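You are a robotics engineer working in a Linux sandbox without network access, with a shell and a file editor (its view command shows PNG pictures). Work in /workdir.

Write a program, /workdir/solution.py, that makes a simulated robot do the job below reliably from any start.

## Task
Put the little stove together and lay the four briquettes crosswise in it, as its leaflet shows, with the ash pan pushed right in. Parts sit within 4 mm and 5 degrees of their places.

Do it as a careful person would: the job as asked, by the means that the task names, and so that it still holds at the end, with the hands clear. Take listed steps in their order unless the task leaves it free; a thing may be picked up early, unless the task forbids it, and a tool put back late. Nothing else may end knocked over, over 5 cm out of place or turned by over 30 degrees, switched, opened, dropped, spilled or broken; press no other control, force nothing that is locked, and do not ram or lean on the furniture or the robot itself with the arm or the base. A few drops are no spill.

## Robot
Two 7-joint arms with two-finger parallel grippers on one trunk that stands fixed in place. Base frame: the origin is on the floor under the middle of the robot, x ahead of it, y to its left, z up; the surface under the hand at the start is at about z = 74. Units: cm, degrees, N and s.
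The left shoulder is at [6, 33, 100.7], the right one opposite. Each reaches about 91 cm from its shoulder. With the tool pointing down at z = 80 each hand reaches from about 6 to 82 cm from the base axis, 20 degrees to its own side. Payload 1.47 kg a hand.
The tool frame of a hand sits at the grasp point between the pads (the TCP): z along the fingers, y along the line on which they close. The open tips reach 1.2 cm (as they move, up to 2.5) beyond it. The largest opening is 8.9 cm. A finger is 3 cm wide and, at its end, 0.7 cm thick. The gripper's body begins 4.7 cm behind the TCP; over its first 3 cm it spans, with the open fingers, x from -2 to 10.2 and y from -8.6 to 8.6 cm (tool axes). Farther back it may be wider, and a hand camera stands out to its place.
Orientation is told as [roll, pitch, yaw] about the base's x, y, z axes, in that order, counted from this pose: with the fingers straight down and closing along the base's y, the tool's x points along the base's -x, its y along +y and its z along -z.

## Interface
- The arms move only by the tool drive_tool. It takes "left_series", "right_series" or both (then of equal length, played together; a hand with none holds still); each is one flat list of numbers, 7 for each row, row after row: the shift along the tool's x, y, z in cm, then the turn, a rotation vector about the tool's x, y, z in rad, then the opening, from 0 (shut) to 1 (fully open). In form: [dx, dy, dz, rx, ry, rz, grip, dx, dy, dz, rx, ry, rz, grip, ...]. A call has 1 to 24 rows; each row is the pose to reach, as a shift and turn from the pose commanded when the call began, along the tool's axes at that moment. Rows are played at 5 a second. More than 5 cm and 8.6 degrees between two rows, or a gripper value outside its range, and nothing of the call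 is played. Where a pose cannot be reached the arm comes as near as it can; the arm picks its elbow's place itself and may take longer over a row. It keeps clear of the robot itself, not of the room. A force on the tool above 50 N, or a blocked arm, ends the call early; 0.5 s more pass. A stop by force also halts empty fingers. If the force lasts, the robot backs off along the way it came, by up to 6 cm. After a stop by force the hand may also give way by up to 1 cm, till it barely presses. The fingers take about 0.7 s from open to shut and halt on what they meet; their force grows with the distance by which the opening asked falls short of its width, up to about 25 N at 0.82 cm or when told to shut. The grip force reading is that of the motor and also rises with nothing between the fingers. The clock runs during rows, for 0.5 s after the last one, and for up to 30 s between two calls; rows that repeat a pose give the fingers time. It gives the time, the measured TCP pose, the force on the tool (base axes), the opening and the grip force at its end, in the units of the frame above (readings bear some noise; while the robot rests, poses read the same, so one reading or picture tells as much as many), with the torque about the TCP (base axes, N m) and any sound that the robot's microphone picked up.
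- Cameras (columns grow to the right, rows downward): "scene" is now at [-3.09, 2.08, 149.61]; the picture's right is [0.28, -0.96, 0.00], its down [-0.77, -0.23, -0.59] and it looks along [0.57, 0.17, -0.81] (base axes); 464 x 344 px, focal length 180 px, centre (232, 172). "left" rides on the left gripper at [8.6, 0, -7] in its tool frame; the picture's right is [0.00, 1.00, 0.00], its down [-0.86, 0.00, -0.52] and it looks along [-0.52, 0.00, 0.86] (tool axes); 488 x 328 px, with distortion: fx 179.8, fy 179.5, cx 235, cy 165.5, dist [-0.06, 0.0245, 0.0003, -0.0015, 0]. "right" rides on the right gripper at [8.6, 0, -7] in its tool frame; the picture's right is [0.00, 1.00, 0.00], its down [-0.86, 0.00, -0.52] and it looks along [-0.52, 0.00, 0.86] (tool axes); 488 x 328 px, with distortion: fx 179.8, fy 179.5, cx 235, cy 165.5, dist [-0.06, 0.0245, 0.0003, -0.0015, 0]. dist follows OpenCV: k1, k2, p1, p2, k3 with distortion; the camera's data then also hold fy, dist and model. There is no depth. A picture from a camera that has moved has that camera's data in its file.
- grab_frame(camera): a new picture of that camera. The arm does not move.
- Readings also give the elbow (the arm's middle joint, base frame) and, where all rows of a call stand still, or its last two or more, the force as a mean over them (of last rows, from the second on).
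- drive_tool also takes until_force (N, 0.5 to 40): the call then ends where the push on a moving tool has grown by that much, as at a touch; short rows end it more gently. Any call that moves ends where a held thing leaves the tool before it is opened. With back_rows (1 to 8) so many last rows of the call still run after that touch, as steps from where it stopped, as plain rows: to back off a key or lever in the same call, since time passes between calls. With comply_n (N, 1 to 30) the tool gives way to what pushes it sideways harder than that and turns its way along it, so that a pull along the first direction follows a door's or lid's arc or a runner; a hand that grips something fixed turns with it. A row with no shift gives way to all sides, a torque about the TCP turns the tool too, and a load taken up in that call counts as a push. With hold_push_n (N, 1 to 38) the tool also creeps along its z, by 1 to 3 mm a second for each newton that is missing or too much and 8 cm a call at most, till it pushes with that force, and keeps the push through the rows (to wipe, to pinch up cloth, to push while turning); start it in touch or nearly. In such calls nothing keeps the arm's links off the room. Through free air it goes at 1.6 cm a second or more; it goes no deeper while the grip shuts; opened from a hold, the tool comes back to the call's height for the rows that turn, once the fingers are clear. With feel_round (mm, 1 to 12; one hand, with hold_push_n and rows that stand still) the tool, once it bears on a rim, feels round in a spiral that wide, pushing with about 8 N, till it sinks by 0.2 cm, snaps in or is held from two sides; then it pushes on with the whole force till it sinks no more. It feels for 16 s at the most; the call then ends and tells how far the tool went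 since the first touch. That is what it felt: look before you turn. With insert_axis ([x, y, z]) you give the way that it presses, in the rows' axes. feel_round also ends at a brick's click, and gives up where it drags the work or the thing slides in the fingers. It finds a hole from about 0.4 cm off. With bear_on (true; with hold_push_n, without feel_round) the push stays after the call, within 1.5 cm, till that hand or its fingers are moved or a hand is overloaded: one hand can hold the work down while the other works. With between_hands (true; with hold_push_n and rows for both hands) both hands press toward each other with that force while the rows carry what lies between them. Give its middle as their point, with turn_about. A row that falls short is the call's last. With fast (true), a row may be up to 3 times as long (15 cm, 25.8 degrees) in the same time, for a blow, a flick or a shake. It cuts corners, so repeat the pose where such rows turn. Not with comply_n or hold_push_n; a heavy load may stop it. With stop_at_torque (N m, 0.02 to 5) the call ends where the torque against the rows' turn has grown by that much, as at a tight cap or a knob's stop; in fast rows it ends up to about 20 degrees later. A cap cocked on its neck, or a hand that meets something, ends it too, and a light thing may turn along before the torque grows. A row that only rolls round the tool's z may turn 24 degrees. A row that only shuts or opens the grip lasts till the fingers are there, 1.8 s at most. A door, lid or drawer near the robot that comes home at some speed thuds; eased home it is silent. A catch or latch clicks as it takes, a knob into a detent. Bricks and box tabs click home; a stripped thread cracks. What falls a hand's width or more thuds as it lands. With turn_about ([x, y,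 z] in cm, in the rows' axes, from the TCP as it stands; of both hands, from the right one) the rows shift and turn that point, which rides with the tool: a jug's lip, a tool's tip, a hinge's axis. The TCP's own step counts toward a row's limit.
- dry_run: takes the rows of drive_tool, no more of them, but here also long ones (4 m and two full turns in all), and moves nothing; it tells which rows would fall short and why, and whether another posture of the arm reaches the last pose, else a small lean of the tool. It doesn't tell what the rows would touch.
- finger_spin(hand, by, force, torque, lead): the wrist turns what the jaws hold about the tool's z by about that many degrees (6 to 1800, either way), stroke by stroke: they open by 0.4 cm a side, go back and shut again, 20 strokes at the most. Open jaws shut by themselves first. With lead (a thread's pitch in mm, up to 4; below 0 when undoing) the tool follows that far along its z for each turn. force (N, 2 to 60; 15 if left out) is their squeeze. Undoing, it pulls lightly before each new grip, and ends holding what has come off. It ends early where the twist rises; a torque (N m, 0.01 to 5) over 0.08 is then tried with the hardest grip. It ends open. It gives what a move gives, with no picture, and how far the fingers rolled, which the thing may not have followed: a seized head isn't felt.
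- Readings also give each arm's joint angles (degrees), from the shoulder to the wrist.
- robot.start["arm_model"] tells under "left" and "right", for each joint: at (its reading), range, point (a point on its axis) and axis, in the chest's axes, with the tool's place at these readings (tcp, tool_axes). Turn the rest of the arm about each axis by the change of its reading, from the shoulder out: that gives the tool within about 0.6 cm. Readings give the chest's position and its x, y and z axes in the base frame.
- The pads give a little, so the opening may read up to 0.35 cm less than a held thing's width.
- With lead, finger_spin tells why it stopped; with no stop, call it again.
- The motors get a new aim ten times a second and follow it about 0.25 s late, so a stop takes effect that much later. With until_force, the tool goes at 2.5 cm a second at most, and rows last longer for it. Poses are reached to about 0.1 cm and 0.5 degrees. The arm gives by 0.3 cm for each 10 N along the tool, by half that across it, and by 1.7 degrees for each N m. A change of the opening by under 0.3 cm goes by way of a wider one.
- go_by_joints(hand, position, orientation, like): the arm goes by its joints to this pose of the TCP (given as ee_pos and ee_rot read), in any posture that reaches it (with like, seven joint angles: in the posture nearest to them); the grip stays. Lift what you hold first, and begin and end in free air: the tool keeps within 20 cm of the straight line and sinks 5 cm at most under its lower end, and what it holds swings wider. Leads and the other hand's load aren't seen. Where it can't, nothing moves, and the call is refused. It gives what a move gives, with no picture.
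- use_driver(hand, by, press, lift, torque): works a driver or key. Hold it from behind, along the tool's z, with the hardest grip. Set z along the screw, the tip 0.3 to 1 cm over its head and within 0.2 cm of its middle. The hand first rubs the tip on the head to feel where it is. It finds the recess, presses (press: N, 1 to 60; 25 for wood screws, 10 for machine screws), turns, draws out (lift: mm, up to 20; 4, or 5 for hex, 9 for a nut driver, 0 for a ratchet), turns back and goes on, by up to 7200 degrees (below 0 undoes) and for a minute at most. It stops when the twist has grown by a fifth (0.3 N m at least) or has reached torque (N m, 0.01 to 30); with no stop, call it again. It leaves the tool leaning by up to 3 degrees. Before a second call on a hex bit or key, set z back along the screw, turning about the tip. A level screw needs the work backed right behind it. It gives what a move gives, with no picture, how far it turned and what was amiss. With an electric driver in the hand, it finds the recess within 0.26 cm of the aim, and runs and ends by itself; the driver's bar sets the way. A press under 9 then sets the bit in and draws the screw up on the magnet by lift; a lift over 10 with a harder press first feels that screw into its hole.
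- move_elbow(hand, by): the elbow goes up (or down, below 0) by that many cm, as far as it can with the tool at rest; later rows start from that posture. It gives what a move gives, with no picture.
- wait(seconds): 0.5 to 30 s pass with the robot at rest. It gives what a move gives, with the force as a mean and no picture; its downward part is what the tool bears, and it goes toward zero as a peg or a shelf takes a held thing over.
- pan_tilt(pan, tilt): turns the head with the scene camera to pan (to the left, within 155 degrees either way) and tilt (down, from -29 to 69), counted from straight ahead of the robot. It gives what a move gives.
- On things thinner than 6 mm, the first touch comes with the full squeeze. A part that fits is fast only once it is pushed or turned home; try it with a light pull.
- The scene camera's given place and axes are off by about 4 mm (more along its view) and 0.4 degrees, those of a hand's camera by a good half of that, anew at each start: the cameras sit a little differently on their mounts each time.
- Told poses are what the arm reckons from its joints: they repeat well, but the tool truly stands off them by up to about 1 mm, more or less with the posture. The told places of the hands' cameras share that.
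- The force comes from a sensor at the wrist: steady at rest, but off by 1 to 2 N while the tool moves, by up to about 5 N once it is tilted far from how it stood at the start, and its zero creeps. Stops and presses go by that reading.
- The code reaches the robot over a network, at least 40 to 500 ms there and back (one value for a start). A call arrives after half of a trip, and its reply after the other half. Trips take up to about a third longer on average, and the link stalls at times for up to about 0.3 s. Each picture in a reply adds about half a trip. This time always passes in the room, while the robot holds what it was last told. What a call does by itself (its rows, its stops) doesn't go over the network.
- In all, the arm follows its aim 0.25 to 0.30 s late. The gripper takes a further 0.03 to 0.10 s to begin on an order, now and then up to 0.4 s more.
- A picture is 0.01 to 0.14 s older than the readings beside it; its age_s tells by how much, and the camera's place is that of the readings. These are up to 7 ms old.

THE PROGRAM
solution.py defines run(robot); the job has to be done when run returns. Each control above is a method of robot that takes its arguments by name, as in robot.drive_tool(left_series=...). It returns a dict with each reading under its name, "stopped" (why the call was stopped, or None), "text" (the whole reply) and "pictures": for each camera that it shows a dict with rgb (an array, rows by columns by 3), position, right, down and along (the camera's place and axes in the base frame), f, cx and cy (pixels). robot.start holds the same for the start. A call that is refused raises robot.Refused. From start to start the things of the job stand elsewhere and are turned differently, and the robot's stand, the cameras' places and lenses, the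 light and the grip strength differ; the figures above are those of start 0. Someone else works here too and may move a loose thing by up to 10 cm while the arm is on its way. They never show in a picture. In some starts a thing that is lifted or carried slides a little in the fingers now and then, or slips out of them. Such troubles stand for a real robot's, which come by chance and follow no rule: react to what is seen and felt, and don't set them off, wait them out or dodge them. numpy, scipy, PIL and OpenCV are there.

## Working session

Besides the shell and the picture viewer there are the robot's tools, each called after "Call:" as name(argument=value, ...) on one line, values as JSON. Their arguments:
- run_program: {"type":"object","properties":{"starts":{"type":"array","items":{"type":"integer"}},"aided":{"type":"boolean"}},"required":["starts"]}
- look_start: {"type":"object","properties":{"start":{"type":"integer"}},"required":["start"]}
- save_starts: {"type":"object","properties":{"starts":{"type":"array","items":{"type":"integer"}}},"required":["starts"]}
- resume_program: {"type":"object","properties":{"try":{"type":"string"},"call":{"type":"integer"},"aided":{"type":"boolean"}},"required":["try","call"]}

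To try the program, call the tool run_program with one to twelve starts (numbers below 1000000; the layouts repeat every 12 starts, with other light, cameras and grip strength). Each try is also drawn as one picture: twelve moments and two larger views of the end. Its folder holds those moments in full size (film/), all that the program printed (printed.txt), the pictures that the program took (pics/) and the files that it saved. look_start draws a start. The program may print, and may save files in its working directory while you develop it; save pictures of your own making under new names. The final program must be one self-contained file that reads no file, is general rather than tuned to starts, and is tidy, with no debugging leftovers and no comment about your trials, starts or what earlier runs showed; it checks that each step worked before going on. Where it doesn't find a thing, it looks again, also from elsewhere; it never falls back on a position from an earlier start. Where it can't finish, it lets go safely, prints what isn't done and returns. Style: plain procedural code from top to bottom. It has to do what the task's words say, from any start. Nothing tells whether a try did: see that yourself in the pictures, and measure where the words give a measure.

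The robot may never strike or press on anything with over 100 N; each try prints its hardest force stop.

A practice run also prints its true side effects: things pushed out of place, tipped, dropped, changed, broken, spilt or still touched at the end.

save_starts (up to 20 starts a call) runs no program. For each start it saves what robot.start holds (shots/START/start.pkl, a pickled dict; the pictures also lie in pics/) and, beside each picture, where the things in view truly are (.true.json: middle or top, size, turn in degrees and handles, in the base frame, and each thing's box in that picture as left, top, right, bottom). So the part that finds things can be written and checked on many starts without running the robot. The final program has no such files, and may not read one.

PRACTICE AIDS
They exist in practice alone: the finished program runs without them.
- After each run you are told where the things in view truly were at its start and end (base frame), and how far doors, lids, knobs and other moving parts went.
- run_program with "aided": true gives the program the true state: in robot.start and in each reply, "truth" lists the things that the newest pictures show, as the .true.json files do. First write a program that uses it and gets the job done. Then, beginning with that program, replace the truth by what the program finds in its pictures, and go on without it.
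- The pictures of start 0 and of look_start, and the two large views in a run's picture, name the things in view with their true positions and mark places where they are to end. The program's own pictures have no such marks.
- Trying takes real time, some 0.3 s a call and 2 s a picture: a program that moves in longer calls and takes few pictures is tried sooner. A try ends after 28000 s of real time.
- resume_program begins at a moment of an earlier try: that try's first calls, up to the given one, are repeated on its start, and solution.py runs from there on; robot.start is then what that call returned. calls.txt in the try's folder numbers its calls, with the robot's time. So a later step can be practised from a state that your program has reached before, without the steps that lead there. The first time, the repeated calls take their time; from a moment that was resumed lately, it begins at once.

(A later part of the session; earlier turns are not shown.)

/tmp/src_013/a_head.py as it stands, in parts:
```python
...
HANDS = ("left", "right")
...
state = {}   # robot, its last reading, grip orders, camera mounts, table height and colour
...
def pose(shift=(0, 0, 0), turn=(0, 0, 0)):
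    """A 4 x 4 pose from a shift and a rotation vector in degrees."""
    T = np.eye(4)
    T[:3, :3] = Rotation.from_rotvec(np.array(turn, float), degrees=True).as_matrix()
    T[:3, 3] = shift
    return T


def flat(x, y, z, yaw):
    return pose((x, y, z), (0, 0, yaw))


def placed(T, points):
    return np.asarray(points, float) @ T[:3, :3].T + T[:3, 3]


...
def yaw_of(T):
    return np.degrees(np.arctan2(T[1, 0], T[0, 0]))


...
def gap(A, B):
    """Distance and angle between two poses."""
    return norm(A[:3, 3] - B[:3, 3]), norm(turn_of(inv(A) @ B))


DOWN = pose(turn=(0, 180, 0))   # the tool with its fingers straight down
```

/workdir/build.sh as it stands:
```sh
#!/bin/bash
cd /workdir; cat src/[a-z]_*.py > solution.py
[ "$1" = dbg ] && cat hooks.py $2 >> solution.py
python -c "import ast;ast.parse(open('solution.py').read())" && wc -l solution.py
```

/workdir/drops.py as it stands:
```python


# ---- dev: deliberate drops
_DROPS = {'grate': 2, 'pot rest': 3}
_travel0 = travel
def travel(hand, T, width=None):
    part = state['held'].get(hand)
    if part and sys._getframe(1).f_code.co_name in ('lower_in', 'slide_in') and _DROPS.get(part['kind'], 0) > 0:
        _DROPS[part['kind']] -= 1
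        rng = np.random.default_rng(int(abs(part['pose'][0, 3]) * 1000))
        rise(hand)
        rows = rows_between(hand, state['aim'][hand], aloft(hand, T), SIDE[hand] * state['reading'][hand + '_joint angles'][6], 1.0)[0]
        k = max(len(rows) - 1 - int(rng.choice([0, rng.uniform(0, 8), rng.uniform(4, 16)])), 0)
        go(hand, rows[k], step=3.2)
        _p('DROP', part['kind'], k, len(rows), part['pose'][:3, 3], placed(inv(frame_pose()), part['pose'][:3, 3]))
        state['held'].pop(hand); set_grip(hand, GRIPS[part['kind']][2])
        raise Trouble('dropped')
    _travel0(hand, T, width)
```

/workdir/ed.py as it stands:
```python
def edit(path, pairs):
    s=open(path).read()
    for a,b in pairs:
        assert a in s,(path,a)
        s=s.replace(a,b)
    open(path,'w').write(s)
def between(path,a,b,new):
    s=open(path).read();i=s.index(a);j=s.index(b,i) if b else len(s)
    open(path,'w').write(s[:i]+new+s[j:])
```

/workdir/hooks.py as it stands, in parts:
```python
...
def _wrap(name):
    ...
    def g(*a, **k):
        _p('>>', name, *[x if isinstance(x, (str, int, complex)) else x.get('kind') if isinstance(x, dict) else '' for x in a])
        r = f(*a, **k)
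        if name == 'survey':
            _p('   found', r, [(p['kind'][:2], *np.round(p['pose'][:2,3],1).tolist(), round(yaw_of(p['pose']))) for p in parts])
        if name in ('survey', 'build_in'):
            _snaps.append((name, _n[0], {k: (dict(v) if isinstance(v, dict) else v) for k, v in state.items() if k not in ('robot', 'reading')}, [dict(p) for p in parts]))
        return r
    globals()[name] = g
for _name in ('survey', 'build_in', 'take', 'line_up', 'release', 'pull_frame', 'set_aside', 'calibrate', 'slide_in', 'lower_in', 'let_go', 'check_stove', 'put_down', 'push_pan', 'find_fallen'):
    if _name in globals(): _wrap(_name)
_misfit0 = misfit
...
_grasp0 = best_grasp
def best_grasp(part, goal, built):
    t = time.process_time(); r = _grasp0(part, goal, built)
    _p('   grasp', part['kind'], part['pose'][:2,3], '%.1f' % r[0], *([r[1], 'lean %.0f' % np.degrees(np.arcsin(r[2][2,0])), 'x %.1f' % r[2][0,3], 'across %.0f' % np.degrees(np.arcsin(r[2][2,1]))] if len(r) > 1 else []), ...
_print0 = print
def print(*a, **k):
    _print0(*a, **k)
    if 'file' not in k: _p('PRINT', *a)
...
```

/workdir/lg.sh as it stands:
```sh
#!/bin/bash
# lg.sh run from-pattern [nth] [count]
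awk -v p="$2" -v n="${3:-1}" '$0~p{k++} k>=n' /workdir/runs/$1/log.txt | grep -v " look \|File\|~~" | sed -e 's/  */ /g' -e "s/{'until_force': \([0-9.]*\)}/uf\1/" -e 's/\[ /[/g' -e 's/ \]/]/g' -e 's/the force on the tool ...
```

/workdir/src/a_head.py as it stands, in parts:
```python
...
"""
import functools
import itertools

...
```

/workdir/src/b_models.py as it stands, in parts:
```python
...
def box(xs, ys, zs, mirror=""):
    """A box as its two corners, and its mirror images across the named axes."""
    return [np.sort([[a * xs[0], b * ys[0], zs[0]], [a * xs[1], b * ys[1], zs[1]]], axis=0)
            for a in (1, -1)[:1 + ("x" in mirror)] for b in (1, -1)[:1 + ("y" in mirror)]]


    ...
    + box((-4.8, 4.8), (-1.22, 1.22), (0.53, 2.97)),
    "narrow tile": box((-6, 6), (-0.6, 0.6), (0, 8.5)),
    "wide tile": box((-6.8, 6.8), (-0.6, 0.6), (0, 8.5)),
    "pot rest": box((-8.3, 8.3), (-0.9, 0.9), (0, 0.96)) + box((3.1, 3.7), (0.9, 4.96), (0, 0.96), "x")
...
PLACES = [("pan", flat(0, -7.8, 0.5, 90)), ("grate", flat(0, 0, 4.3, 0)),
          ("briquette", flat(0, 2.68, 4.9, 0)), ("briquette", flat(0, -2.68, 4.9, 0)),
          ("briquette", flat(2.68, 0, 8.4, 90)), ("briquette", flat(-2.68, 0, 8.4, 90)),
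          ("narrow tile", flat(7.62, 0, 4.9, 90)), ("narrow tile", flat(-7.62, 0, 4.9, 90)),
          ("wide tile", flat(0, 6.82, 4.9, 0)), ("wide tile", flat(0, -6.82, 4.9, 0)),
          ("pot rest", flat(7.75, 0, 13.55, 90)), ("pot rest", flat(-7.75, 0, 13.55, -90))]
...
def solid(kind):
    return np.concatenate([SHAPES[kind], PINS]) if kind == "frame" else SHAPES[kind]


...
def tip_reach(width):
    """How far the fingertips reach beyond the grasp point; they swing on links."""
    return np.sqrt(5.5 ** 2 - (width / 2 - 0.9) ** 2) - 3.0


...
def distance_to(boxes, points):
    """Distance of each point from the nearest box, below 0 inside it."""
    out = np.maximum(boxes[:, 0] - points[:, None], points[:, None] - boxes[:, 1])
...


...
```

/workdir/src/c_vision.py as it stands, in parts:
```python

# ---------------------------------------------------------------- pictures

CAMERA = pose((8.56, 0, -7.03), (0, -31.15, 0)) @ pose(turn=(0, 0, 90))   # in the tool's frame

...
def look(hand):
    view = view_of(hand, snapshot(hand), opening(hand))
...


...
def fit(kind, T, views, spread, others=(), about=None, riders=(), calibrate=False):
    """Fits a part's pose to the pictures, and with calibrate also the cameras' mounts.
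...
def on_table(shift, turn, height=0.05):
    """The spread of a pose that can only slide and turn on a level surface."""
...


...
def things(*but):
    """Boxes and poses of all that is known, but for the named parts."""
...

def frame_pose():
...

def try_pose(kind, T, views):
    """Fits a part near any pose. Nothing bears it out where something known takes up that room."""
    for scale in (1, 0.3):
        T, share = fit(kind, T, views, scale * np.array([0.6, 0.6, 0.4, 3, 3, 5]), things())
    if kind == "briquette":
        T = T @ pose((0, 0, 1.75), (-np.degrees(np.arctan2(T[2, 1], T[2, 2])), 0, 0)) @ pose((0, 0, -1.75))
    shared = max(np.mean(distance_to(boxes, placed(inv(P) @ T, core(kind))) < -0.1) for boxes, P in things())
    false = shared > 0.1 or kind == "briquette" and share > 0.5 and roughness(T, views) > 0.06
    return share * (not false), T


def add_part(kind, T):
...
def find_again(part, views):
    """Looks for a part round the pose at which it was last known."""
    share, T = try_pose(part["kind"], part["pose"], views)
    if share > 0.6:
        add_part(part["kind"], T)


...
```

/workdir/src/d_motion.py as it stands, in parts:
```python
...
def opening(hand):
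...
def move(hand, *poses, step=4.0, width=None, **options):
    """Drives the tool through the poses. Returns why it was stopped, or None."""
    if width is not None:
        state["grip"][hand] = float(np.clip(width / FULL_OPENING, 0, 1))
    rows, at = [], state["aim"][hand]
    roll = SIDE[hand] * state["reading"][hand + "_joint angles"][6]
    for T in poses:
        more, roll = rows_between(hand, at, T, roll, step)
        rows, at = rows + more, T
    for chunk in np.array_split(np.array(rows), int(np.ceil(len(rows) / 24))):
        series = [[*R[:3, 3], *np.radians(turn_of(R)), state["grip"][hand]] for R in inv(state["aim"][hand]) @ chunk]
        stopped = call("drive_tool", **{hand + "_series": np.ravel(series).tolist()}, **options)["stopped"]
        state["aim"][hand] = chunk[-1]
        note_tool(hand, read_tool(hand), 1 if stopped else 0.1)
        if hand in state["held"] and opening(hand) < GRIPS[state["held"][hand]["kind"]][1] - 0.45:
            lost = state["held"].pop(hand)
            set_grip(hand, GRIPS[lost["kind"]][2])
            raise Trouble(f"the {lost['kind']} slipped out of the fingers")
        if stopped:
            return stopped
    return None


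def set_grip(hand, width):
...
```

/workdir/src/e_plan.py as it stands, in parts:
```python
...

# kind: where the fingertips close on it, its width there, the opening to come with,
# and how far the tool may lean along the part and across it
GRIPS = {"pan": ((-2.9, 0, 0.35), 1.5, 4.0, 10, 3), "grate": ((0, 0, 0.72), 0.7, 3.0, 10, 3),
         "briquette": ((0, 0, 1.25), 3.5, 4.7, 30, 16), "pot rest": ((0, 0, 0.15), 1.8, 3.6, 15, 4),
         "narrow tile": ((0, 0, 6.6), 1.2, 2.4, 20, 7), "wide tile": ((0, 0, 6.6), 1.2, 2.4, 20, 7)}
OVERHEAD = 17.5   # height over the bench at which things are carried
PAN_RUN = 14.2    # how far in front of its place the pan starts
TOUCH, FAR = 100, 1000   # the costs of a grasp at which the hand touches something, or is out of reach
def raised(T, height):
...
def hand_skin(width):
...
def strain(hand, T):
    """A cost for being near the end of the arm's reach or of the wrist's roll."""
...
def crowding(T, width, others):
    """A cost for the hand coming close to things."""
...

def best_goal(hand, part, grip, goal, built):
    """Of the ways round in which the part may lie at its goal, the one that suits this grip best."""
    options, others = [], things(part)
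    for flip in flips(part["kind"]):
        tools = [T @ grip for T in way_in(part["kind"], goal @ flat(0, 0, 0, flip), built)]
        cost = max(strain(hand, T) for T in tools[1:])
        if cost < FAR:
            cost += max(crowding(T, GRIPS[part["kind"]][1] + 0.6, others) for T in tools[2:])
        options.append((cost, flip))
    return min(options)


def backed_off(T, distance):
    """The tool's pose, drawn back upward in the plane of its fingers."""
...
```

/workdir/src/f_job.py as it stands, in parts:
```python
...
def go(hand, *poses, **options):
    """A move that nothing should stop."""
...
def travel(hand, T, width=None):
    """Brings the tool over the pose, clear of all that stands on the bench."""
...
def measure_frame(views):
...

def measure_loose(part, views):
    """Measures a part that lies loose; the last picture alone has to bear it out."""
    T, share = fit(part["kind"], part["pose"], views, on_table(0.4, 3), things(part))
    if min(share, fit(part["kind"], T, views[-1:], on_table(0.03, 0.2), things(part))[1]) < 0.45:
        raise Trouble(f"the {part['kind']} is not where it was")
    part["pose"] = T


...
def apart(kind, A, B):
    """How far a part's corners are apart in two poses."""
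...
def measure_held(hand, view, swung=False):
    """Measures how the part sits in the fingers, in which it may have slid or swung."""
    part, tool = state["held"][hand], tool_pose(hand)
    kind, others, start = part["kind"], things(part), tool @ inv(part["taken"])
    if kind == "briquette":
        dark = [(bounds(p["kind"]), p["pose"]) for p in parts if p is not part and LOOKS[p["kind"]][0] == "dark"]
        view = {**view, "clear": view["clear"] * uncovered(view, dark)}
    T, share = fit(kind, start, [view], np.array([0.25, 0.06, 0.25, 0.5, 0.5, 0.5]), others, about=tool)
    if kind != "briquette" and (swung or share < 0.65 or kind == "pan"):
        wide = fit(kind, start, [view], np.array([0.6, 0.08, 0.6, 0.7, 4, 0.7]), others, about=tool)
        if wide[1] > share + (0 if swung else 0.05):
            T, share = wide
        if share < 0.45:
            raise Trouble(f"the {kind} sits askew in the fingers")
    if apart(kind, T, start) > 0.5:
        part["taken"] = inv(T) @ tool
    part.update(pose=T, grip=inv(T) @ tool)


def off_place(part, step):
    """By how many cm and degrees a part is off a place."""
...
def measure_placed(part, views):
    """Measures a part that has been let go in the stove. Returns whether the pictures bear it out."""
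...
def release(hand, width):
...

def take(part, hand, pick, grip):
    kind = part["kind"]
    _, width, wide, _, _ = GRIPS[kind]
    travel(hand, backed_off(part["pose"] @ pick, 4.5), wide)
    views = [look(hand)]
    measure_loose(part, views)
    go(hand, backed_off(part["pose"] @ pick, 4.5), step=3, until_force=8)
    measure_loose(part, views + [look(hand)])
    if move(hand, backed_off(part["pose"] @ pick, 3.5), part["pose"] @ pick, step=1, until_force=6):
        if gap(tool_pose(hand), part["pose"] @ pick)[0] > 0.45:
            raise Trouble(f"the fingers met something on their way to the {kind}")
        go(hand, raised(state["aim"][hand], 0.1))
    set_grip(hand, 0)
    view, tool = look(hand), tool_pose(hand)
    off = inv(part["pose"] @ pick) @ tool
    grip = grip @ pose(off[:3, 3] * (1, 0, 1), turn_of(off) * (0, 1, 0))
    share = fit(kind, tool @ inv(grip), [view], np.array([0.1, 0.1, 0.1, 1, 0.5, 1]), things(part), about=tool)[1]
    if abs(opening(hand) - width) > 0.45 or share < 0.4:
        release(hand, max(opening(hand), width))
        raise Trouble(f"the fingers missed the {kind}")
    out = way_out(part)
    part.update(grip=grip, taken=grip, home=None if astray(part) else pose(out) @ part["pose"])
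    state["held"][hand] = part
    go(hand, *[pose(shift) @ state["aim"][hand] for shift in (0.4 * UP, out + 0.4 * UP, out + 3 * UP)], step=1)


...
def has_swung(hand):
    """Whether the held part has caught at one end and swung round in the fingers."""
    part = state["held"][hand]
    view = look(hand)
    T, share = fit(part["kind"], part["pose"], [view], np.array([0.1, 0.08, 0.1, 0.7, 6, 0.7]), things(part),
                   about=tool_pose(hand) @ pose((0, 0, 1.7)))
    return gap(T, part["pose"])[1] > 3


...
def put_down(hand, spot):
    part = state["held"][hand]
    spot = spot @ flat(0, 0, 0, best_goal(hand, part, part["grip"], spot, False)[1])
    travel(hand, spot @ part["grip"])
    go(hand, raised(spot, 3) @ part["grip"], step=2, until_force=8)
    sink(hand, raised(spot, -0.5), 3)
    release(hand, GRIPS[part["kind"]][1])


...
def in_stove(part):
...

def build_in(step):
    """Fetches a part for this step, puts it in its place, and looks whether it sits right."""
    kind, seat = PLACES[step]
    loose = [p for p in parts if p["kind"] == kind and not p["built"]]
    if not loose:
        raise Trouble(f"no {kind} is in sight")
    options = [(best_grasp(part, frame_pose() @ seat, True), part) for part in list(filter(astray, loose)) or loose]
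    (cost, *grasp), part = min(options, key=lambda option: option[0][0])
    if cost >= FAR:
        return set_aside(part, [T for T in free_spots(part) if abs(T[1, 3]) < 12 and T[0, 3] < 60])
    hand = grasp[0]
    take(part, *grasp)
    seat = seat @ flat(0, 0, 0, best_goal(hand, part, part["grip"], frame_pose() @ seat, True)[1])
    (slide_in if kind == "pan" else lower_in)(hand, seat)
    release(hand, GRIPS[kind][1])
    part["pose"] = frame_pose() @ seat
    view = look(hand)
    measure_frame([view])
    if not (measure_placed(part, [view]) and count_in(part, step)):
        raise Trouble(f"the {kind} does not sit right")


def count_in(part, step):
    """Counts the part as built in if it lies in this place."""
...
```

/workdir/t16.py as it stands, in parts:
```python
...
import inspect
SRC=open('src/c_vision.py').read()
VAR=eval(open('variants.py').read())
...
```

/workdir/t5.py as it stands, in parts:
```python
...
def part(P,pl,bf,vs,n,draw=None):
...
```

```bash
cd /workdir; cat > /tmp/e1.py <<'E'
from ed import *
edit('src/a_head.py',[("import functools\n","import collections\nimport functools\n")])
edit('src/b_models.py',[('box((-6, 6), (-0.6, 0.6), (0, 8.5))','box((-6, 6), (-0.65, 0.65), (0, 8.5))'),
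 ('box((-6.8, 6.8), (-0.6, 0.6), (0, 8.5))','box((-6.8, 6.8), (-0.63, 0.63), (0, 8.5))')])
between('src/e_plan.py','# kind: where the fingertips','OVERHEAD =','''# A way to hold a part: where the fingertips close on it and at what yaw, its width there, the opening to come
# with, how far the tool may lean along the fingers' faces and across them, and a cost for a second choice.
Hold = collections.namedtuple("Hold", "site yaw width wide lean across cost")
HOLDS = {"pan": [Hold((-2.9, 0, 0.35), 0, 1.5, 4.0, 10, 3, 0)],
         "grate": [Hold((0, 0, 0.7), 0, 0.7, 3.0, 10, 3, 0)],
         "briquette": [Hold((0, 0, 1.25), 0, 3.5, 4.7, 30, 16, 0)],
         "narrow tile": [Hold((0, 0, 5.7), 0, 1.2, 2.4, 20, 7, 0)],
         "wide tile": [Hold((0, 0, 6.2), 0, 1.2, 2.4, 20, 7, 0)],
         "pot rest": [Hold((0, 2.9, 0.2), 90, 7.4, 8.8, 15, 2, 0), Hold((0, 0, 0.15), 0, 1.8, 3.6, 15, 4, 20)]}
''')
edit('src/e_plan.py',[('def best_goal(hand, part, grip, goal, built):','def best_goal(hand, part, hold, grip, goal, built):'),
 ('GRIPS[part["kind"]][1] + 0.6','hold.width + 0.6')])
between('src/e_plan.py','def best_grasp','\n\n# -------','''def grasps(kind):
    """The ways to take a part: a cost, the hold, and the tool's pose on the part as it comes and once it has gripped."""
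    round_part = kind == "briquette"
    for hold, flip, slide in itertools.product(HOLDS[kind], (0, 180), (0, -2, 2) if round_part else (0,)):
        pivot = flat(*((0, 0, 1.75) if round_part else hold.site), hold.yaw)
        for lean in np.arange(-hold.lean, hold.lean + 1, 5.0):
            square = (flat(*hold.site, hold.yaw + flip) @ pose((slide + np.clip(-0.04 * lean, -0.8, 0.8), 0, 0), (0, lean, 0))
                      @ DOWN @ pose((0, 0, -tip_reach(hold.width) - 1.5 * np.tan(np.radians(abs(lean))))))
            for across in np.linspace(-1, 1, 9):
                pick = pivot @ pose(turn=(across * hold.across, 0, 0)) @ inv(pivot) @ square
                cost = hold.cost + 6 * (lean / hold.lean) ** 2 + 6 * abs(across) + abs(slide)
                yield cost, hold, pick, pick if round_part else square


def best_grasp(part, goal, built):
    """Cost, hand, hold and the two tool poses of the grasp that best brings the part to the goal."""
    others, options = things(part), []
    for hand, (cost, hold, pick, grip) in itertools.product(HANDS, grasps(part["kind"])):
        tools = [backed_off(part["pose"] @ pick, distance) for distance in (0, 2, 4.5)]
        options.append((cost + strain(hand, tools[2]), hand, hold, pick, grip, tools))
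    best, placing = (np.inf,), {}
    for cost, hand, hold, pick, grip, tools in sorted(options, key=lambda option: option[0]):
        if cost > min(best[0], FAR):
            break
        cost += max(crowding(T, hold.wide, others) for T in tools)
        if cost < best[0]:
            if (hand, id(grip)) not in placing:
                placing[hand, id(grip)] = best_goal(hand, part, hold, grip, goal, built)[0]
            best = min(best, (cost + placing[hand, id(grip)], hand, hold, pick, grip), key=lambda option: option[0])
    return best
''')
edit('src/d_motion.py',[('GRIPS[state["held"][hand]["kind"]][1] - 0.45','state["held"][hand]["hold"].width - 0.45'),('GRIPS[lost["kind"]][2]','lost["hold"].wide')])
edit('src/f_job.py',[('''def take(part, hand, pick, grip):
    kind = part["kind"]
    _, width, wide, _, _ = GRIPS[kind]
    travel(hand, backed_off(part["pose"] @ pick, 4.5), wide)''','''def take(part, hand, hold, pick, grip):
    kind = part["kind"]
    travel(hand, backed_off(part["pose"] @ pick, 4.5), hold.wide)'''),
('''    if abs(opening(hand) - width) > 0.45 or share < 0.4:
        release(hand, max(opening(hand), width))''','''    if abs(opening(hand) - hold.width) > 0.45 or share < least_share(part):
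        release(hand, max(opening(hand), hold.width))'''),
('part.update(grip=grip, taken=grip,','part.update(hold=hold, grip=grip, taken=grip,'),
('best_goal(hand, part, part["grip"],','best_goal(hand, part, part["hold"], part["grip"],'),
('release(hand, GRIPS[part["kind"]][1])','release(hand, part["hold"].width)'),
('''def measure_loose(part, views):
    """Measures a part that lies loose; the last picture alone has to bear it out."""
    T, share = fit(part["kind"], part["pose"], views, on_table(0.4, 3), things(part))
    if min(share, fit(part["kind"], T, views[-1:], on_table(0.03, 0.2), things(part))[1]) < 0.45:
''','''def on_dark(part):
    """Whether the part is a briquette in the stove, where little of its outline shows."""
    return part["kind"] == "briquette" and in_stove(part)


def least_share(part):
    return 0.25 if on_dark(part) else 0.42


def measure_loose(part, views):
    """Measures a part that lies loose; the last picture alone has to bear it out."""
    spread = on_table(0.1, 1) if on_dark(part) else on_table(0.4, 3)
    T, share = fit(part["kind"], part["pose"], views, spread, things(part))
    if min(share, fit(part["kind"], T, views[-1:], on_table(0.03, 0.2), things(part))[1]) < least_share(part):
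'''),
('''    if apart(kind, T, start) > 0.5:
        part["taken"] = inv(T) @ tool
''','''    if gap(T, start)[1] > 2.5:
        part["taken"] = inv(T) @ tool
    elif apart(kind, T, start) > 0.4:
        part["taken"] = pose((inv(T) @ tool)[:3, 3] - part["taken"][:3, 3]) @ part["taken"]
'''),
('''    release(hand, GRIPS[kind][1])
    part["pose"] = frame_pose() @ seat
    view = look(hand)
    measure_frame([view])
    if not (measure_placed(part, [view]) and count_in(part, step)):
''','''    seen = leave_in(hand, part, seat)
    if kind == "briquette" and 0.2 < off_place(part, step)[0] < 0.8:
        centre_briquette(hand, part, frame_pose() @ seat)
        seen = leave_in(hand, part, seat)
    if not (seen and count_in(part, step)):
'''),
('''def build_in(step):''','''def leave_in(hand, part, seat):
    """Lets a part go in its place and measures it there. Returns whether the picture bears it out."""
    release(hand, part["hold"].width)
    part["pose"] = frame_pose() @ seat
    view = look(hand)
    measure_frame([view])
    return measure_placed(part, [view])


def centre_briquette(hand, part, goal):
    """Shuts the fingers squarely round a briquette that has rolled aside, which shoves it to its goal."""
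    axis, grip = pose((0, 0, 1.75)), part["grip"]
    square = axis @ pose(turn=(-np.degrees(np.arctan(grip[2, 1] / grip[1, 1])), 0, 0)) @ inv(axis) @ grip
    square[1, 3] = 0
    if strain(hand, raised(goal @ square, 4.5)) < FAR:
        grip = square
    halfway = goal @ pose((0, (inv(goal) @ part["pose"])[1, 3] / 2, 0)) @ grip
    go(hand, backed_off(halfway, 4.5), step=1, width=part["hold"].wide)
    go(hand, halfway, goal @ grip, step=1, until_force=6)
    set_grip(hand, 0)


def build_in(step):''')])
edit('src/c_vision.py',[('''def try_pose(kind, T, views):
    """Fits a part near any pose. Nothing bears it out where something known takes up that room."""
    for scale in (1, 0.3):
        T, share = fit(kind, T, views, scale * np.array([0.6, 0.6, 0.4, 3, 3, 5]), things())''','''def try_pose(kind, T, views, spread=(0.6, 0.6, 0.4, 3, 3, 5)):
    """Fits a part near any pose. Nothing bears it out where something known takes up that room."""
    for scale in (1, 0.3):
        T, share = fit(kind, T, views, scale * np.array(spread), things())'''),
('''    share, T = try_pose(part["kind"], part["pose"], views)
    if share > 0.6:
        add_part(part["kind"], T)''','''    close_share, close = try_pose(part["kind"], part["pose"], views, (0.1, 0.25, 0.02, 0.1, 0.1, 1))
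    share, T = try_pose(part["kind"], part["pose"], views)
    if close_share > max(share - 0.08, 0.55) or share > 0.6:
        add_part(part["kind"], close if close_share > share - 0.08 else T)''')])
edit('hooks.py',[("r[2][2,0]","r[3][2,0]"),("r[2][0,3]","r[3][0,3]"),("np.degrees(np.arcsin(r[2][2,1]))]","np.degrees(np.arcsin(r[3][2,1])), 'w %.1f' % r[2].width]"),("'find_fallen'):\n    if","'find_fallen', 'centre_briquette'):\n    if")])
edit('drops.py',[("GRIPS[part['kind']][2]","part['hold'].wide")])
E
PYTHONPATH=. python /tmp/e1.py; cat > t31.py <<'E'
from dev import *
np.set_printoptions(precision=2,suppress=True,linewidth=200)
F=flat(0,0,74,0)
for step in (6,8,9,11):
    k,S=PLACES[step];oth=[(solid('frame'),F)]+[(solid(kk),F@SS) for kk,SS in PLACES[:step]]
    out={}
    for cost,hold,pick,grip in grasps(k):
        if not np.allclose(pick,grip): continue
        P=placed(F@S@grip,hand_skin(hold.width+0.7))
        d=[distance_to(b,placed(inv(T),P)).min() for b,T in oth]
        out[(hold.width,round(np.degrees(np.arcsin(grip[2,0]))),round(yaw_of(grip)/90))]='%.2f@%d'%(min(d),np.argmin(d)-1)
    print(k,{a:b for a,b in out.items() if a[1]%10==0 or abs(a[1])==15})
E
python t31.py
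```

```text
narrow tile {(1.2, -20, 2): '1.38@4', (1.2, -15, 2): '1.40@4', (1.2, -10, 2): '1.41@4', (1.2, 0, 2): '1.43@4', (1.2, 10, 2): '1.41@4', (1.2, 15, 2): '1.40@4', (1.2, 20, 2): '1.38@4', (1.2, -20, 0): '1.38@4', (1.2, -15, 0): '1.40@4', (1.2, -10, 0): '1.41@4', (1.2, 0, 0): '1.43@4', (1.2, 10, 0): '1.41@4', (1.2, 15, 0): '1.40@4', (1.2, 20, 0): '1.38@4'}
wide tile {(1.2, -20, 2): '0.45@5', (1.2, -15, 2): '0.35@4', (1.2, -10, 2): '0.33@4', (1.2, 0, 2): '0.32@4', (1.2, 10, 2): '0.33@5', (1.2, 15, 2): '0.35@5', (1.2, 20, 2): '0.45@4', (1.2, -20, 0): '0.45@4', (1.2, -15, 0): '0.35@5', (1.2, -10, 0): '0.33@5', (1.2, 0, 0): '0.32@4', (1.2, 10, 0): '0.33@4', (1.2, 15, 0): '0.35@4', (1.2, 20, 0): '0.45@5'}
wide tile {(1.2, -20, 2): '0.45@5', (1.2, -15, 2): '0.35@4', (1.2, -10, 2): '0.33@4', (1.2, 0, 2): '0.32@5', (1.2, 10, 2): '0.33@5', (1.2, 15, 2): '0.35@5', (1.2, 20, 2): '0.45@4', (1.2, -20, 0): '0.45@4', (1.2, -15, 0): '0.35@5', (1.2, -10, 0): '0.33@5', (1.2, 0, 0): '0.32@5', (1.2, 10, 0): '0.33@4', (1.2, 15, 0): '0.35@4', (1.2, 20, 0): '0.45@5'}
pot rest {(7.4, -15, -1): '0.58@-1', (7.4, -10, -1): '0.58@-1', (7.4, 0, -1): '0.60@-1', (7.4, 10, -1): '0.95@-1', (7.4, 15, -1): '1.07@-1', (7.4, -15, 1): '1.07@-1', (7.4, -10, 1): '0.95@-1', (7.4, 0, 1): '0.60@-1', (7.4, 10, 1): '0.58@-1', (7.4, 15, 1): '0.58@-1', (1.8, -15, 2): '0.55@7', (1.8, -10, 2): '0.55@7', (1.8, 0, 2): '0.56@7', (1.8, 10, 2): '0.55@7', (1.8, 15, 2): '0.55@7', (1.8, -15, 0): '0.55@7', (1.8, -10, 0): '0.55@7', (1.8, 0, 0): '0.56@7', (1.8, 10, 0): '0.55@7', (1.8, 15, 0): '0.55@7'}
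```

```bash
cd /workdir; sed -i 's/about=tool_pose(hand) @ pose((0, 0, 1.7)))/about=tool_pose(hand) @ pose((0, 0, 1.3)))/' src/f_job.py; ./build.sh dbg; python -c "import solution" ; rm -f log.txt
```

```text
1706 solution.py
```

Call:
run_program(starts=[27,30,23,26], aided=true)

```text
start 27: the program crashed; ended at 1009 s after 514 calls; force stops 0; side effects: none; picture: runs/018_start27/film.png
truly, at the start (base frame, cm): stove frame middle [66.2, 2.8, 81.5], turned -89.0 degrees; ash pan middle [39.3, 14.8, 75.8], turned -48.0 degrees; grate middle [50.9, 39.8, 74.8], turned 165.0 degrees; test briquette middle [72.0, -9.3, 75.7], turned 0.0 degrees; test briquette middle [72.9, -14.9, 75.7], turned 175.0 degrees; test briquette middle [75.6, -20.7, 75.7], turned 2.0 degrees; test briquette middle [71.4, -27.6, 75.7], turned -170.0 degrees; narrow clay tile middle [64.7, 25.3, 79.0], turned -67.0 degrees; narrow clay tile middle [67.8, 26.7, 79.0], turned -67.0 degrees; wide clay tile middle [70.9, 28.0, 79.0], turned -67.0 degrees; wide clay tile middle [74.1, 29.4, 79.0], turned -67.0 degrees; pot rest middle [42.6, -8.4, 75.0], turned 93.0 degrees; pot rest middle [58.2, -16.8, 75.0], turned -161.0 degrees; wrapped briquette middle [42.0, 68.7, 75.9], turned 4.0 degrees; wrapped briquette middle [42.0, 76.1, 75.9], turned 2.0 degrees; address label middle [59.5, 80.5, 81.5], turned -90.0 degrees
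truly, at the end (base frame, cm): stove frame middle [50.3, 11.6, 81.5], turned -68.0 degrees; ash pan middle [48.5, 10.8, 76.3], turned -68.0 degrees; grate middle [51.9, 12.3, 79.2], turned 112.0 degrees; test briquette middle [49.3, 11.3, 80.7], turned 113.0 degrees; test briquette middle [53.0, 9.7, 84.2], turned -158.0 degrees; test briquette middle [50.9, 14.8, 84.2], turned 22.0 degrees; test briquette middle [54.3, 13.4, 80.7], turned -67.0 degrees; narrow clay tile middle [54.8, 5.3, 83.2], turned -158.0 degrees; narrow clay tile middle [49.0, 19.4, 83.2], turned -158.0 degrees; wide clay tile middle [58.3, 14.8, 83.2], turned -68.0 degrees; wide clay tile middle [45.6, 9.6, 83.2], turned -68.0 degrees; pot rest middle [49.8, 17.6, 88.6], turned 112.0 degrees; pot rest middle [54.1, 7.0, 88.6], turned -68.0 degrees; wrapped briquette middle [42.0, 68.7, 75.9], turned 4.0 degrees; guide plate middle [51.3, -64.0, 75.7], turned -90.0 degrees; ejector disc middle [50.0, -44.5, 74.8], turned -90.0 degrees
The stove is together.
Traceback (most recent call last):
  File "solution.py", line 1705, in run
    pickle.dump((_raw, _fits, _snaps, state['wood']), open('data.pkl', 'wb'))
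    ~~~~~~~~~~~^^^^^^^^^^^^^^^^^^^^^^^^^^^^^^^^^^^^^^^^^^^^^^^^^^^^^^^^^^^^^^
_pickle.PicklingError: Can't pickle <class '<run_path>.Hold'>: import of module '<run_path>' failed

start 30: the program crashed; ended at 860 s after 413 calls; force stops 0; side effects: none; picture: runs/018_start30/film.png
truly, at the start (base frame, cm): stove frame middle [65.3, 9.0, 81.5], turned -90.0 degrees; ash pan middle [54.7, 27.0, 75.8], turned -90.0 degrees; grate middle [49.3, 45.7, 74.8], turned 134.0 degrees; test briquette middle [64.8, -3.9, 75.7], turned -11.0 degrees; test briquette middle [73.1, -13.3, 75.7], turned -109.0 degrees; test briquette middle [60.1, -18.7, 75.7], turned -81.0 degrees; test briquette middle [72.0, -21.7, 75.7], turned -180.0 degrees; narrow clay tile middle [66.9, 39.5, 79.0], turned -90.0 degrees; narrow clay tile middle [70.3, 39.5, 79.0], turned -90.0 degrees; wide clay tile middle [73.7, 39.5, 79.0], turned -90.0 degrees; wide clay tile middle [77.1, 39.5, 79.0], turned -90.0 degrees; pot rest middle [48.8, -15.3, 75.0], turned 28.0 degrees; pot rest middle [39.2, 7.0, 75.0], turned -19.0 degrees; press pipe middle [58.5, -30.5, 77.7], turned -90.0 degrees; wrapped briquette middle [42.0, 73.7, 75.9], turned 4.0 degrees; ejector disc middle [50.5, -31.5, 74.8], turned -90.0 degrees
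truly, at the end (base frame, cm): stove frame middle [52.6, 11.2, 81.5], turned -50.0 degrees; ash pan middle [51.2, 9.9, 76.3], turned -50.0 degrees; grate middle [54.1, 12.3, 79.2], turned 130.0 degrees; test briquette middle [56.0, 14.0, 80.7], turned -49.0 degrees; test briquette middle [52.0, 10.6, 80.7], turned -49.0 degrees; test briquette middle [55.7, 10.2, 84.2], turned -139.0 degrees; test briquette middle [52.3, 14.4, 84.2], turned -139.0 degrees; narrow clay tile middle [59.0, 6.5, 83.2], turned 41.0 degrees; narrow clay tile middle [49.1, 18.1, 83.2], turned 41.0 degrees; wide clay tile middle [59.3, 16.7, 83.2], turned -50.0 degrees; wide clay tile middle [48.9, 7.9, 83.2], turned -50.0 degrees; pot rest middle [57.7, 8.0, 88.6], turned -50.0 degrees; pot rest middle [50.3, 16.7, 88.6], turned 130.0 degrees; guide plate middle [51.3, -59.0, 75.7], turned -90.0 degrees; plate rest middle [51.3, -59.0, 74.6], turned -90.0 degrees; wrapped briquette middle [42.0, 73.7, 75.9], turned 4.0 degrees
The stove is together.
Traceback (most recent call last):
  File "solution.py", line 1705, in run
    pickle.dump((_raw, _fits, _snaps, state['wood']), open('data.pkl', 'wb'))
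    ~~~~~~~~~~~^^^^^^^^^^^^^^^^^^^^^^^^^^^^^^^^^^^^^^^^^^^^^^^^^^^^^^^^^^^^^^
_pickle.PicklingError: Can't pickle <class '<run_path>.Hold'>: import of module '<run_path>' failed

start 23: the program crashed; ended at 852 s after 455 calls; force stops 0; side effects: none; picture: runs/018_start23/film.png
truly, at the start (base frame, cm): stove frame middle [67.4, 18.4, 81.5], turned -170.0 degrees; ash pan middle [47.1, 22.8, 75.8], turned 164.0 degrees; grate middle [52.9, 40.4, 74.8], turned -4.0 degrees; test briquette middle [72.5, -1.9, 75.7], turned 8.0 degrees; test briquette middle [71.2, -10.0, 75.7], turned 171.0 degrees; test briquette middle [72.3, -16.1, 75.7], turned 1.0 degrees; test briquette middle [69.7, -23.2, 75.7], turned 169.0 degrees; narrow clay tile middle [66.2, 38.3, 79.0], turned -89.0 degrees; narrow clay tile middle [69.6, 38.4, 79.0], turned -89.0 degrees; wide clay tile middle [73.0, 38.5, 79.0], turned -89.0 degrees; wide clay tile middle [76.4, 38.6, 79.0], turned -89.0 degrees; pot rest middle [41.0, 1.6, 75.0], turned 148.0 degrees; pot rest middle [56.1, -15.9, 75.0], turned 2.0 degrees; wrapped briquette middle [42.0, 73.7, 75.9], turned 4.0 degrees; wrapped briquette middle [42.0, 81.1, 75.9], turned 2.0 degrees; firelighter box middle [58.0, 73.5, 75.5], turned -2.0 degrees
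truly, at the end (base frame, cm): stove frame middle [57.1, 6.5, 81.5], turned -70.0 degrees; ash pan middle [55.2, 5.9, 76.3], turned -70.0 degrees; grate middle [58.8, 7.1, 79.2], turned -71.0 degrees; test briquette middle [57.8, 9.7, 84.2], turned 19.0 degrees; test briquette middle [61.2, 8.0, 80.7], turned -70.0 degrees; test briquette middle [59.7, 4.3, 84.2], turned 16.0 degrees; test briquette middle [56.4, 6.3, 80.7], turned -70.0 degrees; narrow clay tile middle [61.3, -0.1, 83.2], turned 20.0 degrees; narrow clay tile middle [56.2, 14.3, 83.2], turned 20.0 degrees; wide clay tile middle [65.1, 9.3, 83.2], turned -70.0 degrees; wide clay tile middle [52.3, 4.7, 83.2], turned -70.0 degrees; pot rest middle [56.8, 12.5, 88.6], turned 110.0 degrees; pot rest middle [60.7, 1.8, 88.6], turned -71.0 degrees; guide plate middle [51.3, -59.0, 75.7], turned -90.0 degrees; plate rest middle [51.3, -59.0, 74.6], turned -90.0 degrees; wrapped briquette middle [42.0, 73.7, 75.9], turned 4.0 degrees
The stove is together.
Traceback (most recent call last):
  File "solution.py", line 1705, in run
    pickle.dump((_raw, _fits, _snaps, state['wood']), open('data.pkl', 'wb'))
    ~~~~~~~~~~~^^^^^^^^^^^^^^^^^^^^^^^^^^^^^^^^^^^^^^^^^^^^^^^^^^^^^^^^^^^^^^
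_pickle.PicklingError: Can't pickle <class '<run_path>.Hold'>: import of module '<run_path>' failed

start 26: the program crashed; ended at 1141 s after 578 calls; force stops 0; side effects: none; picture: runs/018_start26/film.png
truly, at the start (base frame, cm): stove frame middle [65.8, 10.5, 81.5], turned -91.0 degrees; ash pan middle [42.8, 14.8, 75.8], turned -89.0 degrees; grate middle [32.1, 32.0, 74.8], turned -167.0 degrees; test briquette middle [71.9, -3.6, 75.7], turned -2.0 degrees; test briquette middle [73.3, -9.4, 75.7], turned 179.0 degrees; test briquette middle [73.0, -15.3, 75.7], turned 3.0 degrees; test briquette middle [70.8, -24.4, 75.7], turned -178.0 degrees; narrow clay tile middle [60.3, 37.3, 79.0], turned -108.0 degrees; narrow clay tile middle [63.5, 36.3, 79.0], turned -108.0 degrees; wide clay tile middle [66.8, 35.3, 79.0], turned -108.0 degrees; wide clay tile middle [70.0, 34.3, 79.0], turned -108.0 degrees; pot rest middle [33.8, -1.0, 75.0], turned 52.0 degrees; pot rest middle [58.1, -9.3, 75.0], turned 150.0 degrees; press pipe middle [58.5, -30.5, 77.7], turned -90.0 degrees; ejector disc middle [50.5, -31.5, 74.8], turned -90.0 degrees; ejector disc middle [50.0, -39.5, 74.8], turned -90.0 degrees
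truly, at the end (base frame, cm): stove frame middle [52.8, 11.2, 81.5], turned -47.0 degrees; ash pan middle [51.5, 9.8, 76.3], turned -47.0 degrees; grate middle [54.2, 12.3, 79.2], turned 133.0 degrees; test briquette middle [56.1, 14.2, 80.7], turned -47.0 degrees; test briquette middle [52.3, 14.4, 84.2], turned -138.0 degrees; test briquette middle [55.9, 10.3, 84.2], turned 43.0 degrees; test briquette middle [52.2, 10.5, 80.7], turned -47.0 degrees; narrow clay tile middle [59.3, 6.7, 83.2], turned 43.0 degrees; narrow clay tile middle [49.0, 17.9, 83.2], turned -137.0 degrees; wide clay tile middle [59.2, 16.9, 83.2], turned 133.0 degrees; wide clay tile middle [49.2, 7.7, 83.2], turned 133.0 degrees; pot rest middle [58.0, 8.2, 88.6], turned -47.0 degrees; pot rest middle [50.3, 16.5, 88.6], turned 133.0 degrees; guide plate middle [51.3, -59.0, 75.7], turned -90.0 degrees; plate rest middle [51.3, -59.0, 74.6], turned -90.0 degrees; wrapped briquette middle [42.0, 73.7, 75.9], turned 4.0 degrees
The stove is together.
Traceback (most recent call last):
  File "solution.py", line 1705, in run
    pickle.dump((_raw, _fits, _snaps, state['wood']), open('data.pkl', 'wb'))
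    ~~~~~~~~~~~^^^^^^^^^^^^^^^^^^^^^^^^^^^^^^^^^^^^^^^^^^^^^^^^^^^^^^^^^^^^^^
_pickle.PicklingError: Can't pickle <class '<run_path>.Hold'>: import of module '<run_path>' failed
```

```bash
cd /workdir; python - <<'E'
from ed import *
edit('hooks.py',[("{k: (dict(v) if isinstance(v, dict) else v) for k, v in state.items() if k not in ('robot', 'reading')}, [dict(p) for p in parts]))","{k: (dict(v) if isinstance(v, dict) else v) for k, v in state.items() if k not in ('robot', 'reading', 'held', 'lost')}, [{k: v for k, v in p.items() if k != 'hold'} for p in parts]))")])
E
for s in 27 30 23 26; do echo == $s; grep "PRINT\|>> centre\|>> set_aside" runs/018_start$s/log.txt; grep "grasp pot" runs/018_start$s/log.txt | cut -c1-120; done; ./lg.sh 018_start30 "build_in 10" 1 45 | cut -c1-150
```

```text
== 27
 539.9 PRINT Looking again, as the narrow tile does not go down into its place.
 704.0 PRINT Looking again, as the narrow tile does not go down into its place.
1009.3 PRINT The stove is together.
 901.0    grasp pot rest [ 56.05 -17.5 ] 1.5 right lean -5 x -0.0 across 0 w 7.4 0.1s
 901.0    grasp pot rest [42.31 -6.34] 1.8 right lean 5 x -0.0 across 0 w 7.4 0.2s
 944.5    grasp pot rest [42.31 -6.34] 1.4 left lean -5 x -0.0 across 0 w 7.4 0.2s
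== 30
 151.3 >> set_aside pot rest 
 859.9 PRINT The stove is together.
 151.3    grasp pot rest [41.15  6.35] 0.3 right lean -0 x -0.0 across 0 w 7.4 0.1s
 754.1    grasp pot rest [ 50.68 -14.2 ] 1.4 right lean 5 x -0.0 across 0 w 7.4 0.2s
 754.1    grasp pot rest [34.09 -3.95] 1.5 left lean 5 x -0.0 across 0 w 7.4 0.2s
 793.9    grasp pot rest [34.09 -3.95] 1.5 right lean 5 x -0.0 across 0 w 7.4 0.2s
== 23
 851.8 PRINT The stove is together.
 770.2    grasp pot rest [39.23  2.61] 1.6 right lean -5 x -0.0 across 0 w 7.4 0.2s
 770.2    grasp pot rest [ 58.13 -15.91] 1.4 left lean 5 x -0.0 across 0 w 7.4 0.2s
 802.4    grasp pot rest [39.23  2.61] 1.3 left lean -5 x -0.0 across 0 w 7.4 0.2s
== 26
 482.4 PRINT Looking again, as the narrow tile does not go down into its place.
 604.1 PRINT Looking again, as the narrow tile does not go down into its place.
 715.4 PRINT Looking again, as the narrow tile does not go down into its place.
 800.0 PRINT Looking again, as the narrow tile is not where it was.
1140.5 PRINT The stove is together.
1035.7    grasp pot rest [56.35 -8.28] 1.6 right lean -5 x -0.0 across 0 w 7.4 0.2s
1035.7    grasp pot rest [35.08  0.59] 1.4 right lean 5 x -0.0 across 0 w 7.4 0.2s
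1076.3    grasp pot rest [56.35 -8.28] 1.4 left lean -5 x -0.0 across 0 w 7.4 0.2s
 754.1 >> build_in 10
 754.1 grasp pot rest [50.68 -14.2] 1.4 right lean 5 x -0.0 across 0 w 7.4
 754.1 grasp pot rest [34.09 -3.95] 1.5 left lean 5 x -0.0 across 0 w 7.4
 754.1 >> take pot rest right 
 755.9 #357 l 1 [48.9 7.89 93.97] [-0.3 -5.3 130.3] F [-0.4 0.3 -0.1] op 1.84 J [23 108 -14] 
 759.0 #358 l 12 [35.78 54.91 106.08] [0. -0.2 -143.5] F [-0.5 -0.1 0.3] op 1.84 J [-11 122 4] 
 760.1 #359 go_by l 0 {'position': [36, 55, 106]} [36.03 55.01 106.08] [-0.1 -0.1 -144.1] F [0. 0.6 0.4] op 1.84 J [-1 122 0] 
 763.6 #360 r 10 [48.08 -15.65 93.9] [0.1 4.8 -151.6] F [0.4 0. -0.4] op 8.8 J [26 128 -9] 
 763.6 fit151 loose pot rest share 0.94 moved [0.01 -0.01 0.01] [0. 0. -0.1] ERR [0.1 -0.16 0.01] 0.2 tilt 0.0/0
 763.6 fit152 loose pot rest share 0.93 moved [0. -0. 0.01] [0. 0. 0.] ERR [0.1 -0.16 0.02] 0.2 tilt 0.0/0
 770.9 #362 r 5 uf8 [48.08 -15.49 80.52] [0.1 4.8 -151.6] F [0.2 -0.3 -0.3] op 8.8 J [24 136 0] 
 770.9 fit153 loose pot rest share 0.94 moved [-0.02 0. 0.] [0. 0.01 0.06] ERR [0.08 -0.15 0.02] 0.3 tilt 0.0/0
 770.9 fit154 loose pot rest share 0.93 moved [-0. 0. -0.] [0. 0. -0.] ERR [0.08 -0.15 0.01] 0.3 tilt 0.0/0
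 773.9 #364 r 5 uf6 [48.08 -15.58 76.06] [0.1 4.8 -151.6] F [0.1 -0.3 -0.4] op 8.8 J [22 136 6] 
 775.6 #365 r 3 [48.04 -15.59 76.05] [0.1 4.7 -151.5] F [-0.6 -0.7 0.8] op 7.4 J [22 136 6] 
 775.6 fit155 take pot rest share 0.88 moved [-0. 0.01 0.01] [0.04 0.12 -0.] ERR [0.09 -0.14 0.03] 0.4 tilt 0.2/0
 777.7 #367 r 5 [48.06 -15.6 79.] [0.2 4.9 -151.6] F [0.5 -0.4 -3.3] op 7.4 J [25 136 3] 
 777.7 >> lower_in right 
 779.4 #368 r 5 [47.97 -15.56 93.95] [0.2 4.9 -151.6] F [0.2 -0.2 -3.3] op 7.4 J [28 128 -8] 
 782.5 #369 r 11 [57.12 8.76 93.99] [-0.3 4.7 130.7] F [0.7 -1. -3.] op 7.4 J [21 63 98] 
 782.5 fit156 held pot rest share 0.83 moved [-0.02 0.03 0.01] [-0.02 0.05 -0.04] ERR [0. -0.1 0.04] -0.3 tilt 0.2/0
 782.5 fit157 frame frame share 0.78 moved [-0.01 -0.08 -0.02] [-0.02 0.05 0.03] ERR [0.03 0.03 -0.02] 0.5 tilt 0.1/0
 782.5 >> line_up right False
 784.6 #371 r 3 uf6 [57.15 8.61 91.57] [-0.1 4.8 130.2] F [0.2 -0.6 -3.] op 7.4 J [21 66 99] 
 784.6 fit158 held pot rest share 0.81 moved [-0.01 0.02 0.01] [0.1 0.09 -0.02] ERR [0.03 -0.06 0.11] 0.2 tilt 0.1/0
 784.6 fit159 frame frame share 0.85 moved [-0.05 -0. 0.] [-0.04 -0.01 -0.13] ERR [-0.02 0.03 -0.02] 0.4 tilt 0.1/0
 784.6 misfit 0.17 [0. -0.14 -0.01] [0.01 -0.05 -0.19]
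 786.0 #373 r 1 uf6 [57.04 8.74 91.67] [-0.2 4.8 130.3] F [0.5 -0.5 -3.2] op 7.4 J [21 66 99] 
 786.0 fit160 held pot rest share 0.79 moved [-0.01 0.02 0.02] [0.13 0.11 -0.02] ERR [0.05 -0.06 0.05] 0.2 tilt 0.2/0
 786.0 fit161 frame frame share 0.86 moved [0.03 0.02 -0.01] [-0.02 0.02 0.] ERR [0.01 0.05 -0.02] 0.4 tilt 0.1/0
 786.0 misfit 0.06 [-0.02 0.04 0.04] [0.02 -0.06 -0.17]
 788.2 #375 r 5 uf3 [57.1 8.71 90.27] [-0.2 4.8 130.3] F [0.6 -0.3 -2.9] op 7.4 J [23 67 100] 
 790.0 #376 r 4 uf7 [57.07 8.71 89.62] [0. 4.9 130.4] F [0.6 -0.4 -2.4] op 7.4 J [23 68 100] stopped in row 4 (right hand): FORCE
 790.0 >> release right 
 791.3 #377 r 3 [57.08 8.71 89.63] [0. 4.9 130.4] F [0.3 -0.7 -0.6] op 7.76 J [23 68 100] 
 792.6 #378 r 3 [57.07 8.71 89.62] [0. 4.9 130.4] F [0.4 -0.7 -0.5] op 8.05 J [23 68 100] 
 793.9 #379 r 3 [57.05 8.71 94.13] [-0.1 4.8 130.4] F [0.4 -0.4 -0.8] op 8.05 J [23 62 99] 
 793.9 fit162 frame frame share 0.84 moved [-0.02 -0. -0.01] [0.03 -0.01 0.05] ERR [-0.01 0.05 -0.03] 0.4 tilt 0.1/0
 793.9 fit163 placed pot rest share 0.90 moved [-0.01 0.01 0.1] [0.34 -0.07 -0.19] ERR [-0.01 -0.02 0.01] 0.2 tilt 0.5/0
 793.9 off_place 10 pot rest 0.12 0.4
 793.9 >> build_in 11
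 793.9 grasp pot rest [34.09 -3.95] 1.5 right lean 5 x -0.0 across 0 w 7.4
 793.9 >> take pot rest right 
 797.6 #381 r 11 [31.49 -5.27 93.98] [-0.2 5.4 -154.] F [0.1 -0.6 -0.8] op 8.77 J [30 143 12] 
 797.6 fit164 loose pot rest share 0.94 moved [0.05 0.02 0.01] [0. 0. -0.05] ERR [0.07 -0.07 0.02] -0.1 tilt 0.0/0
```

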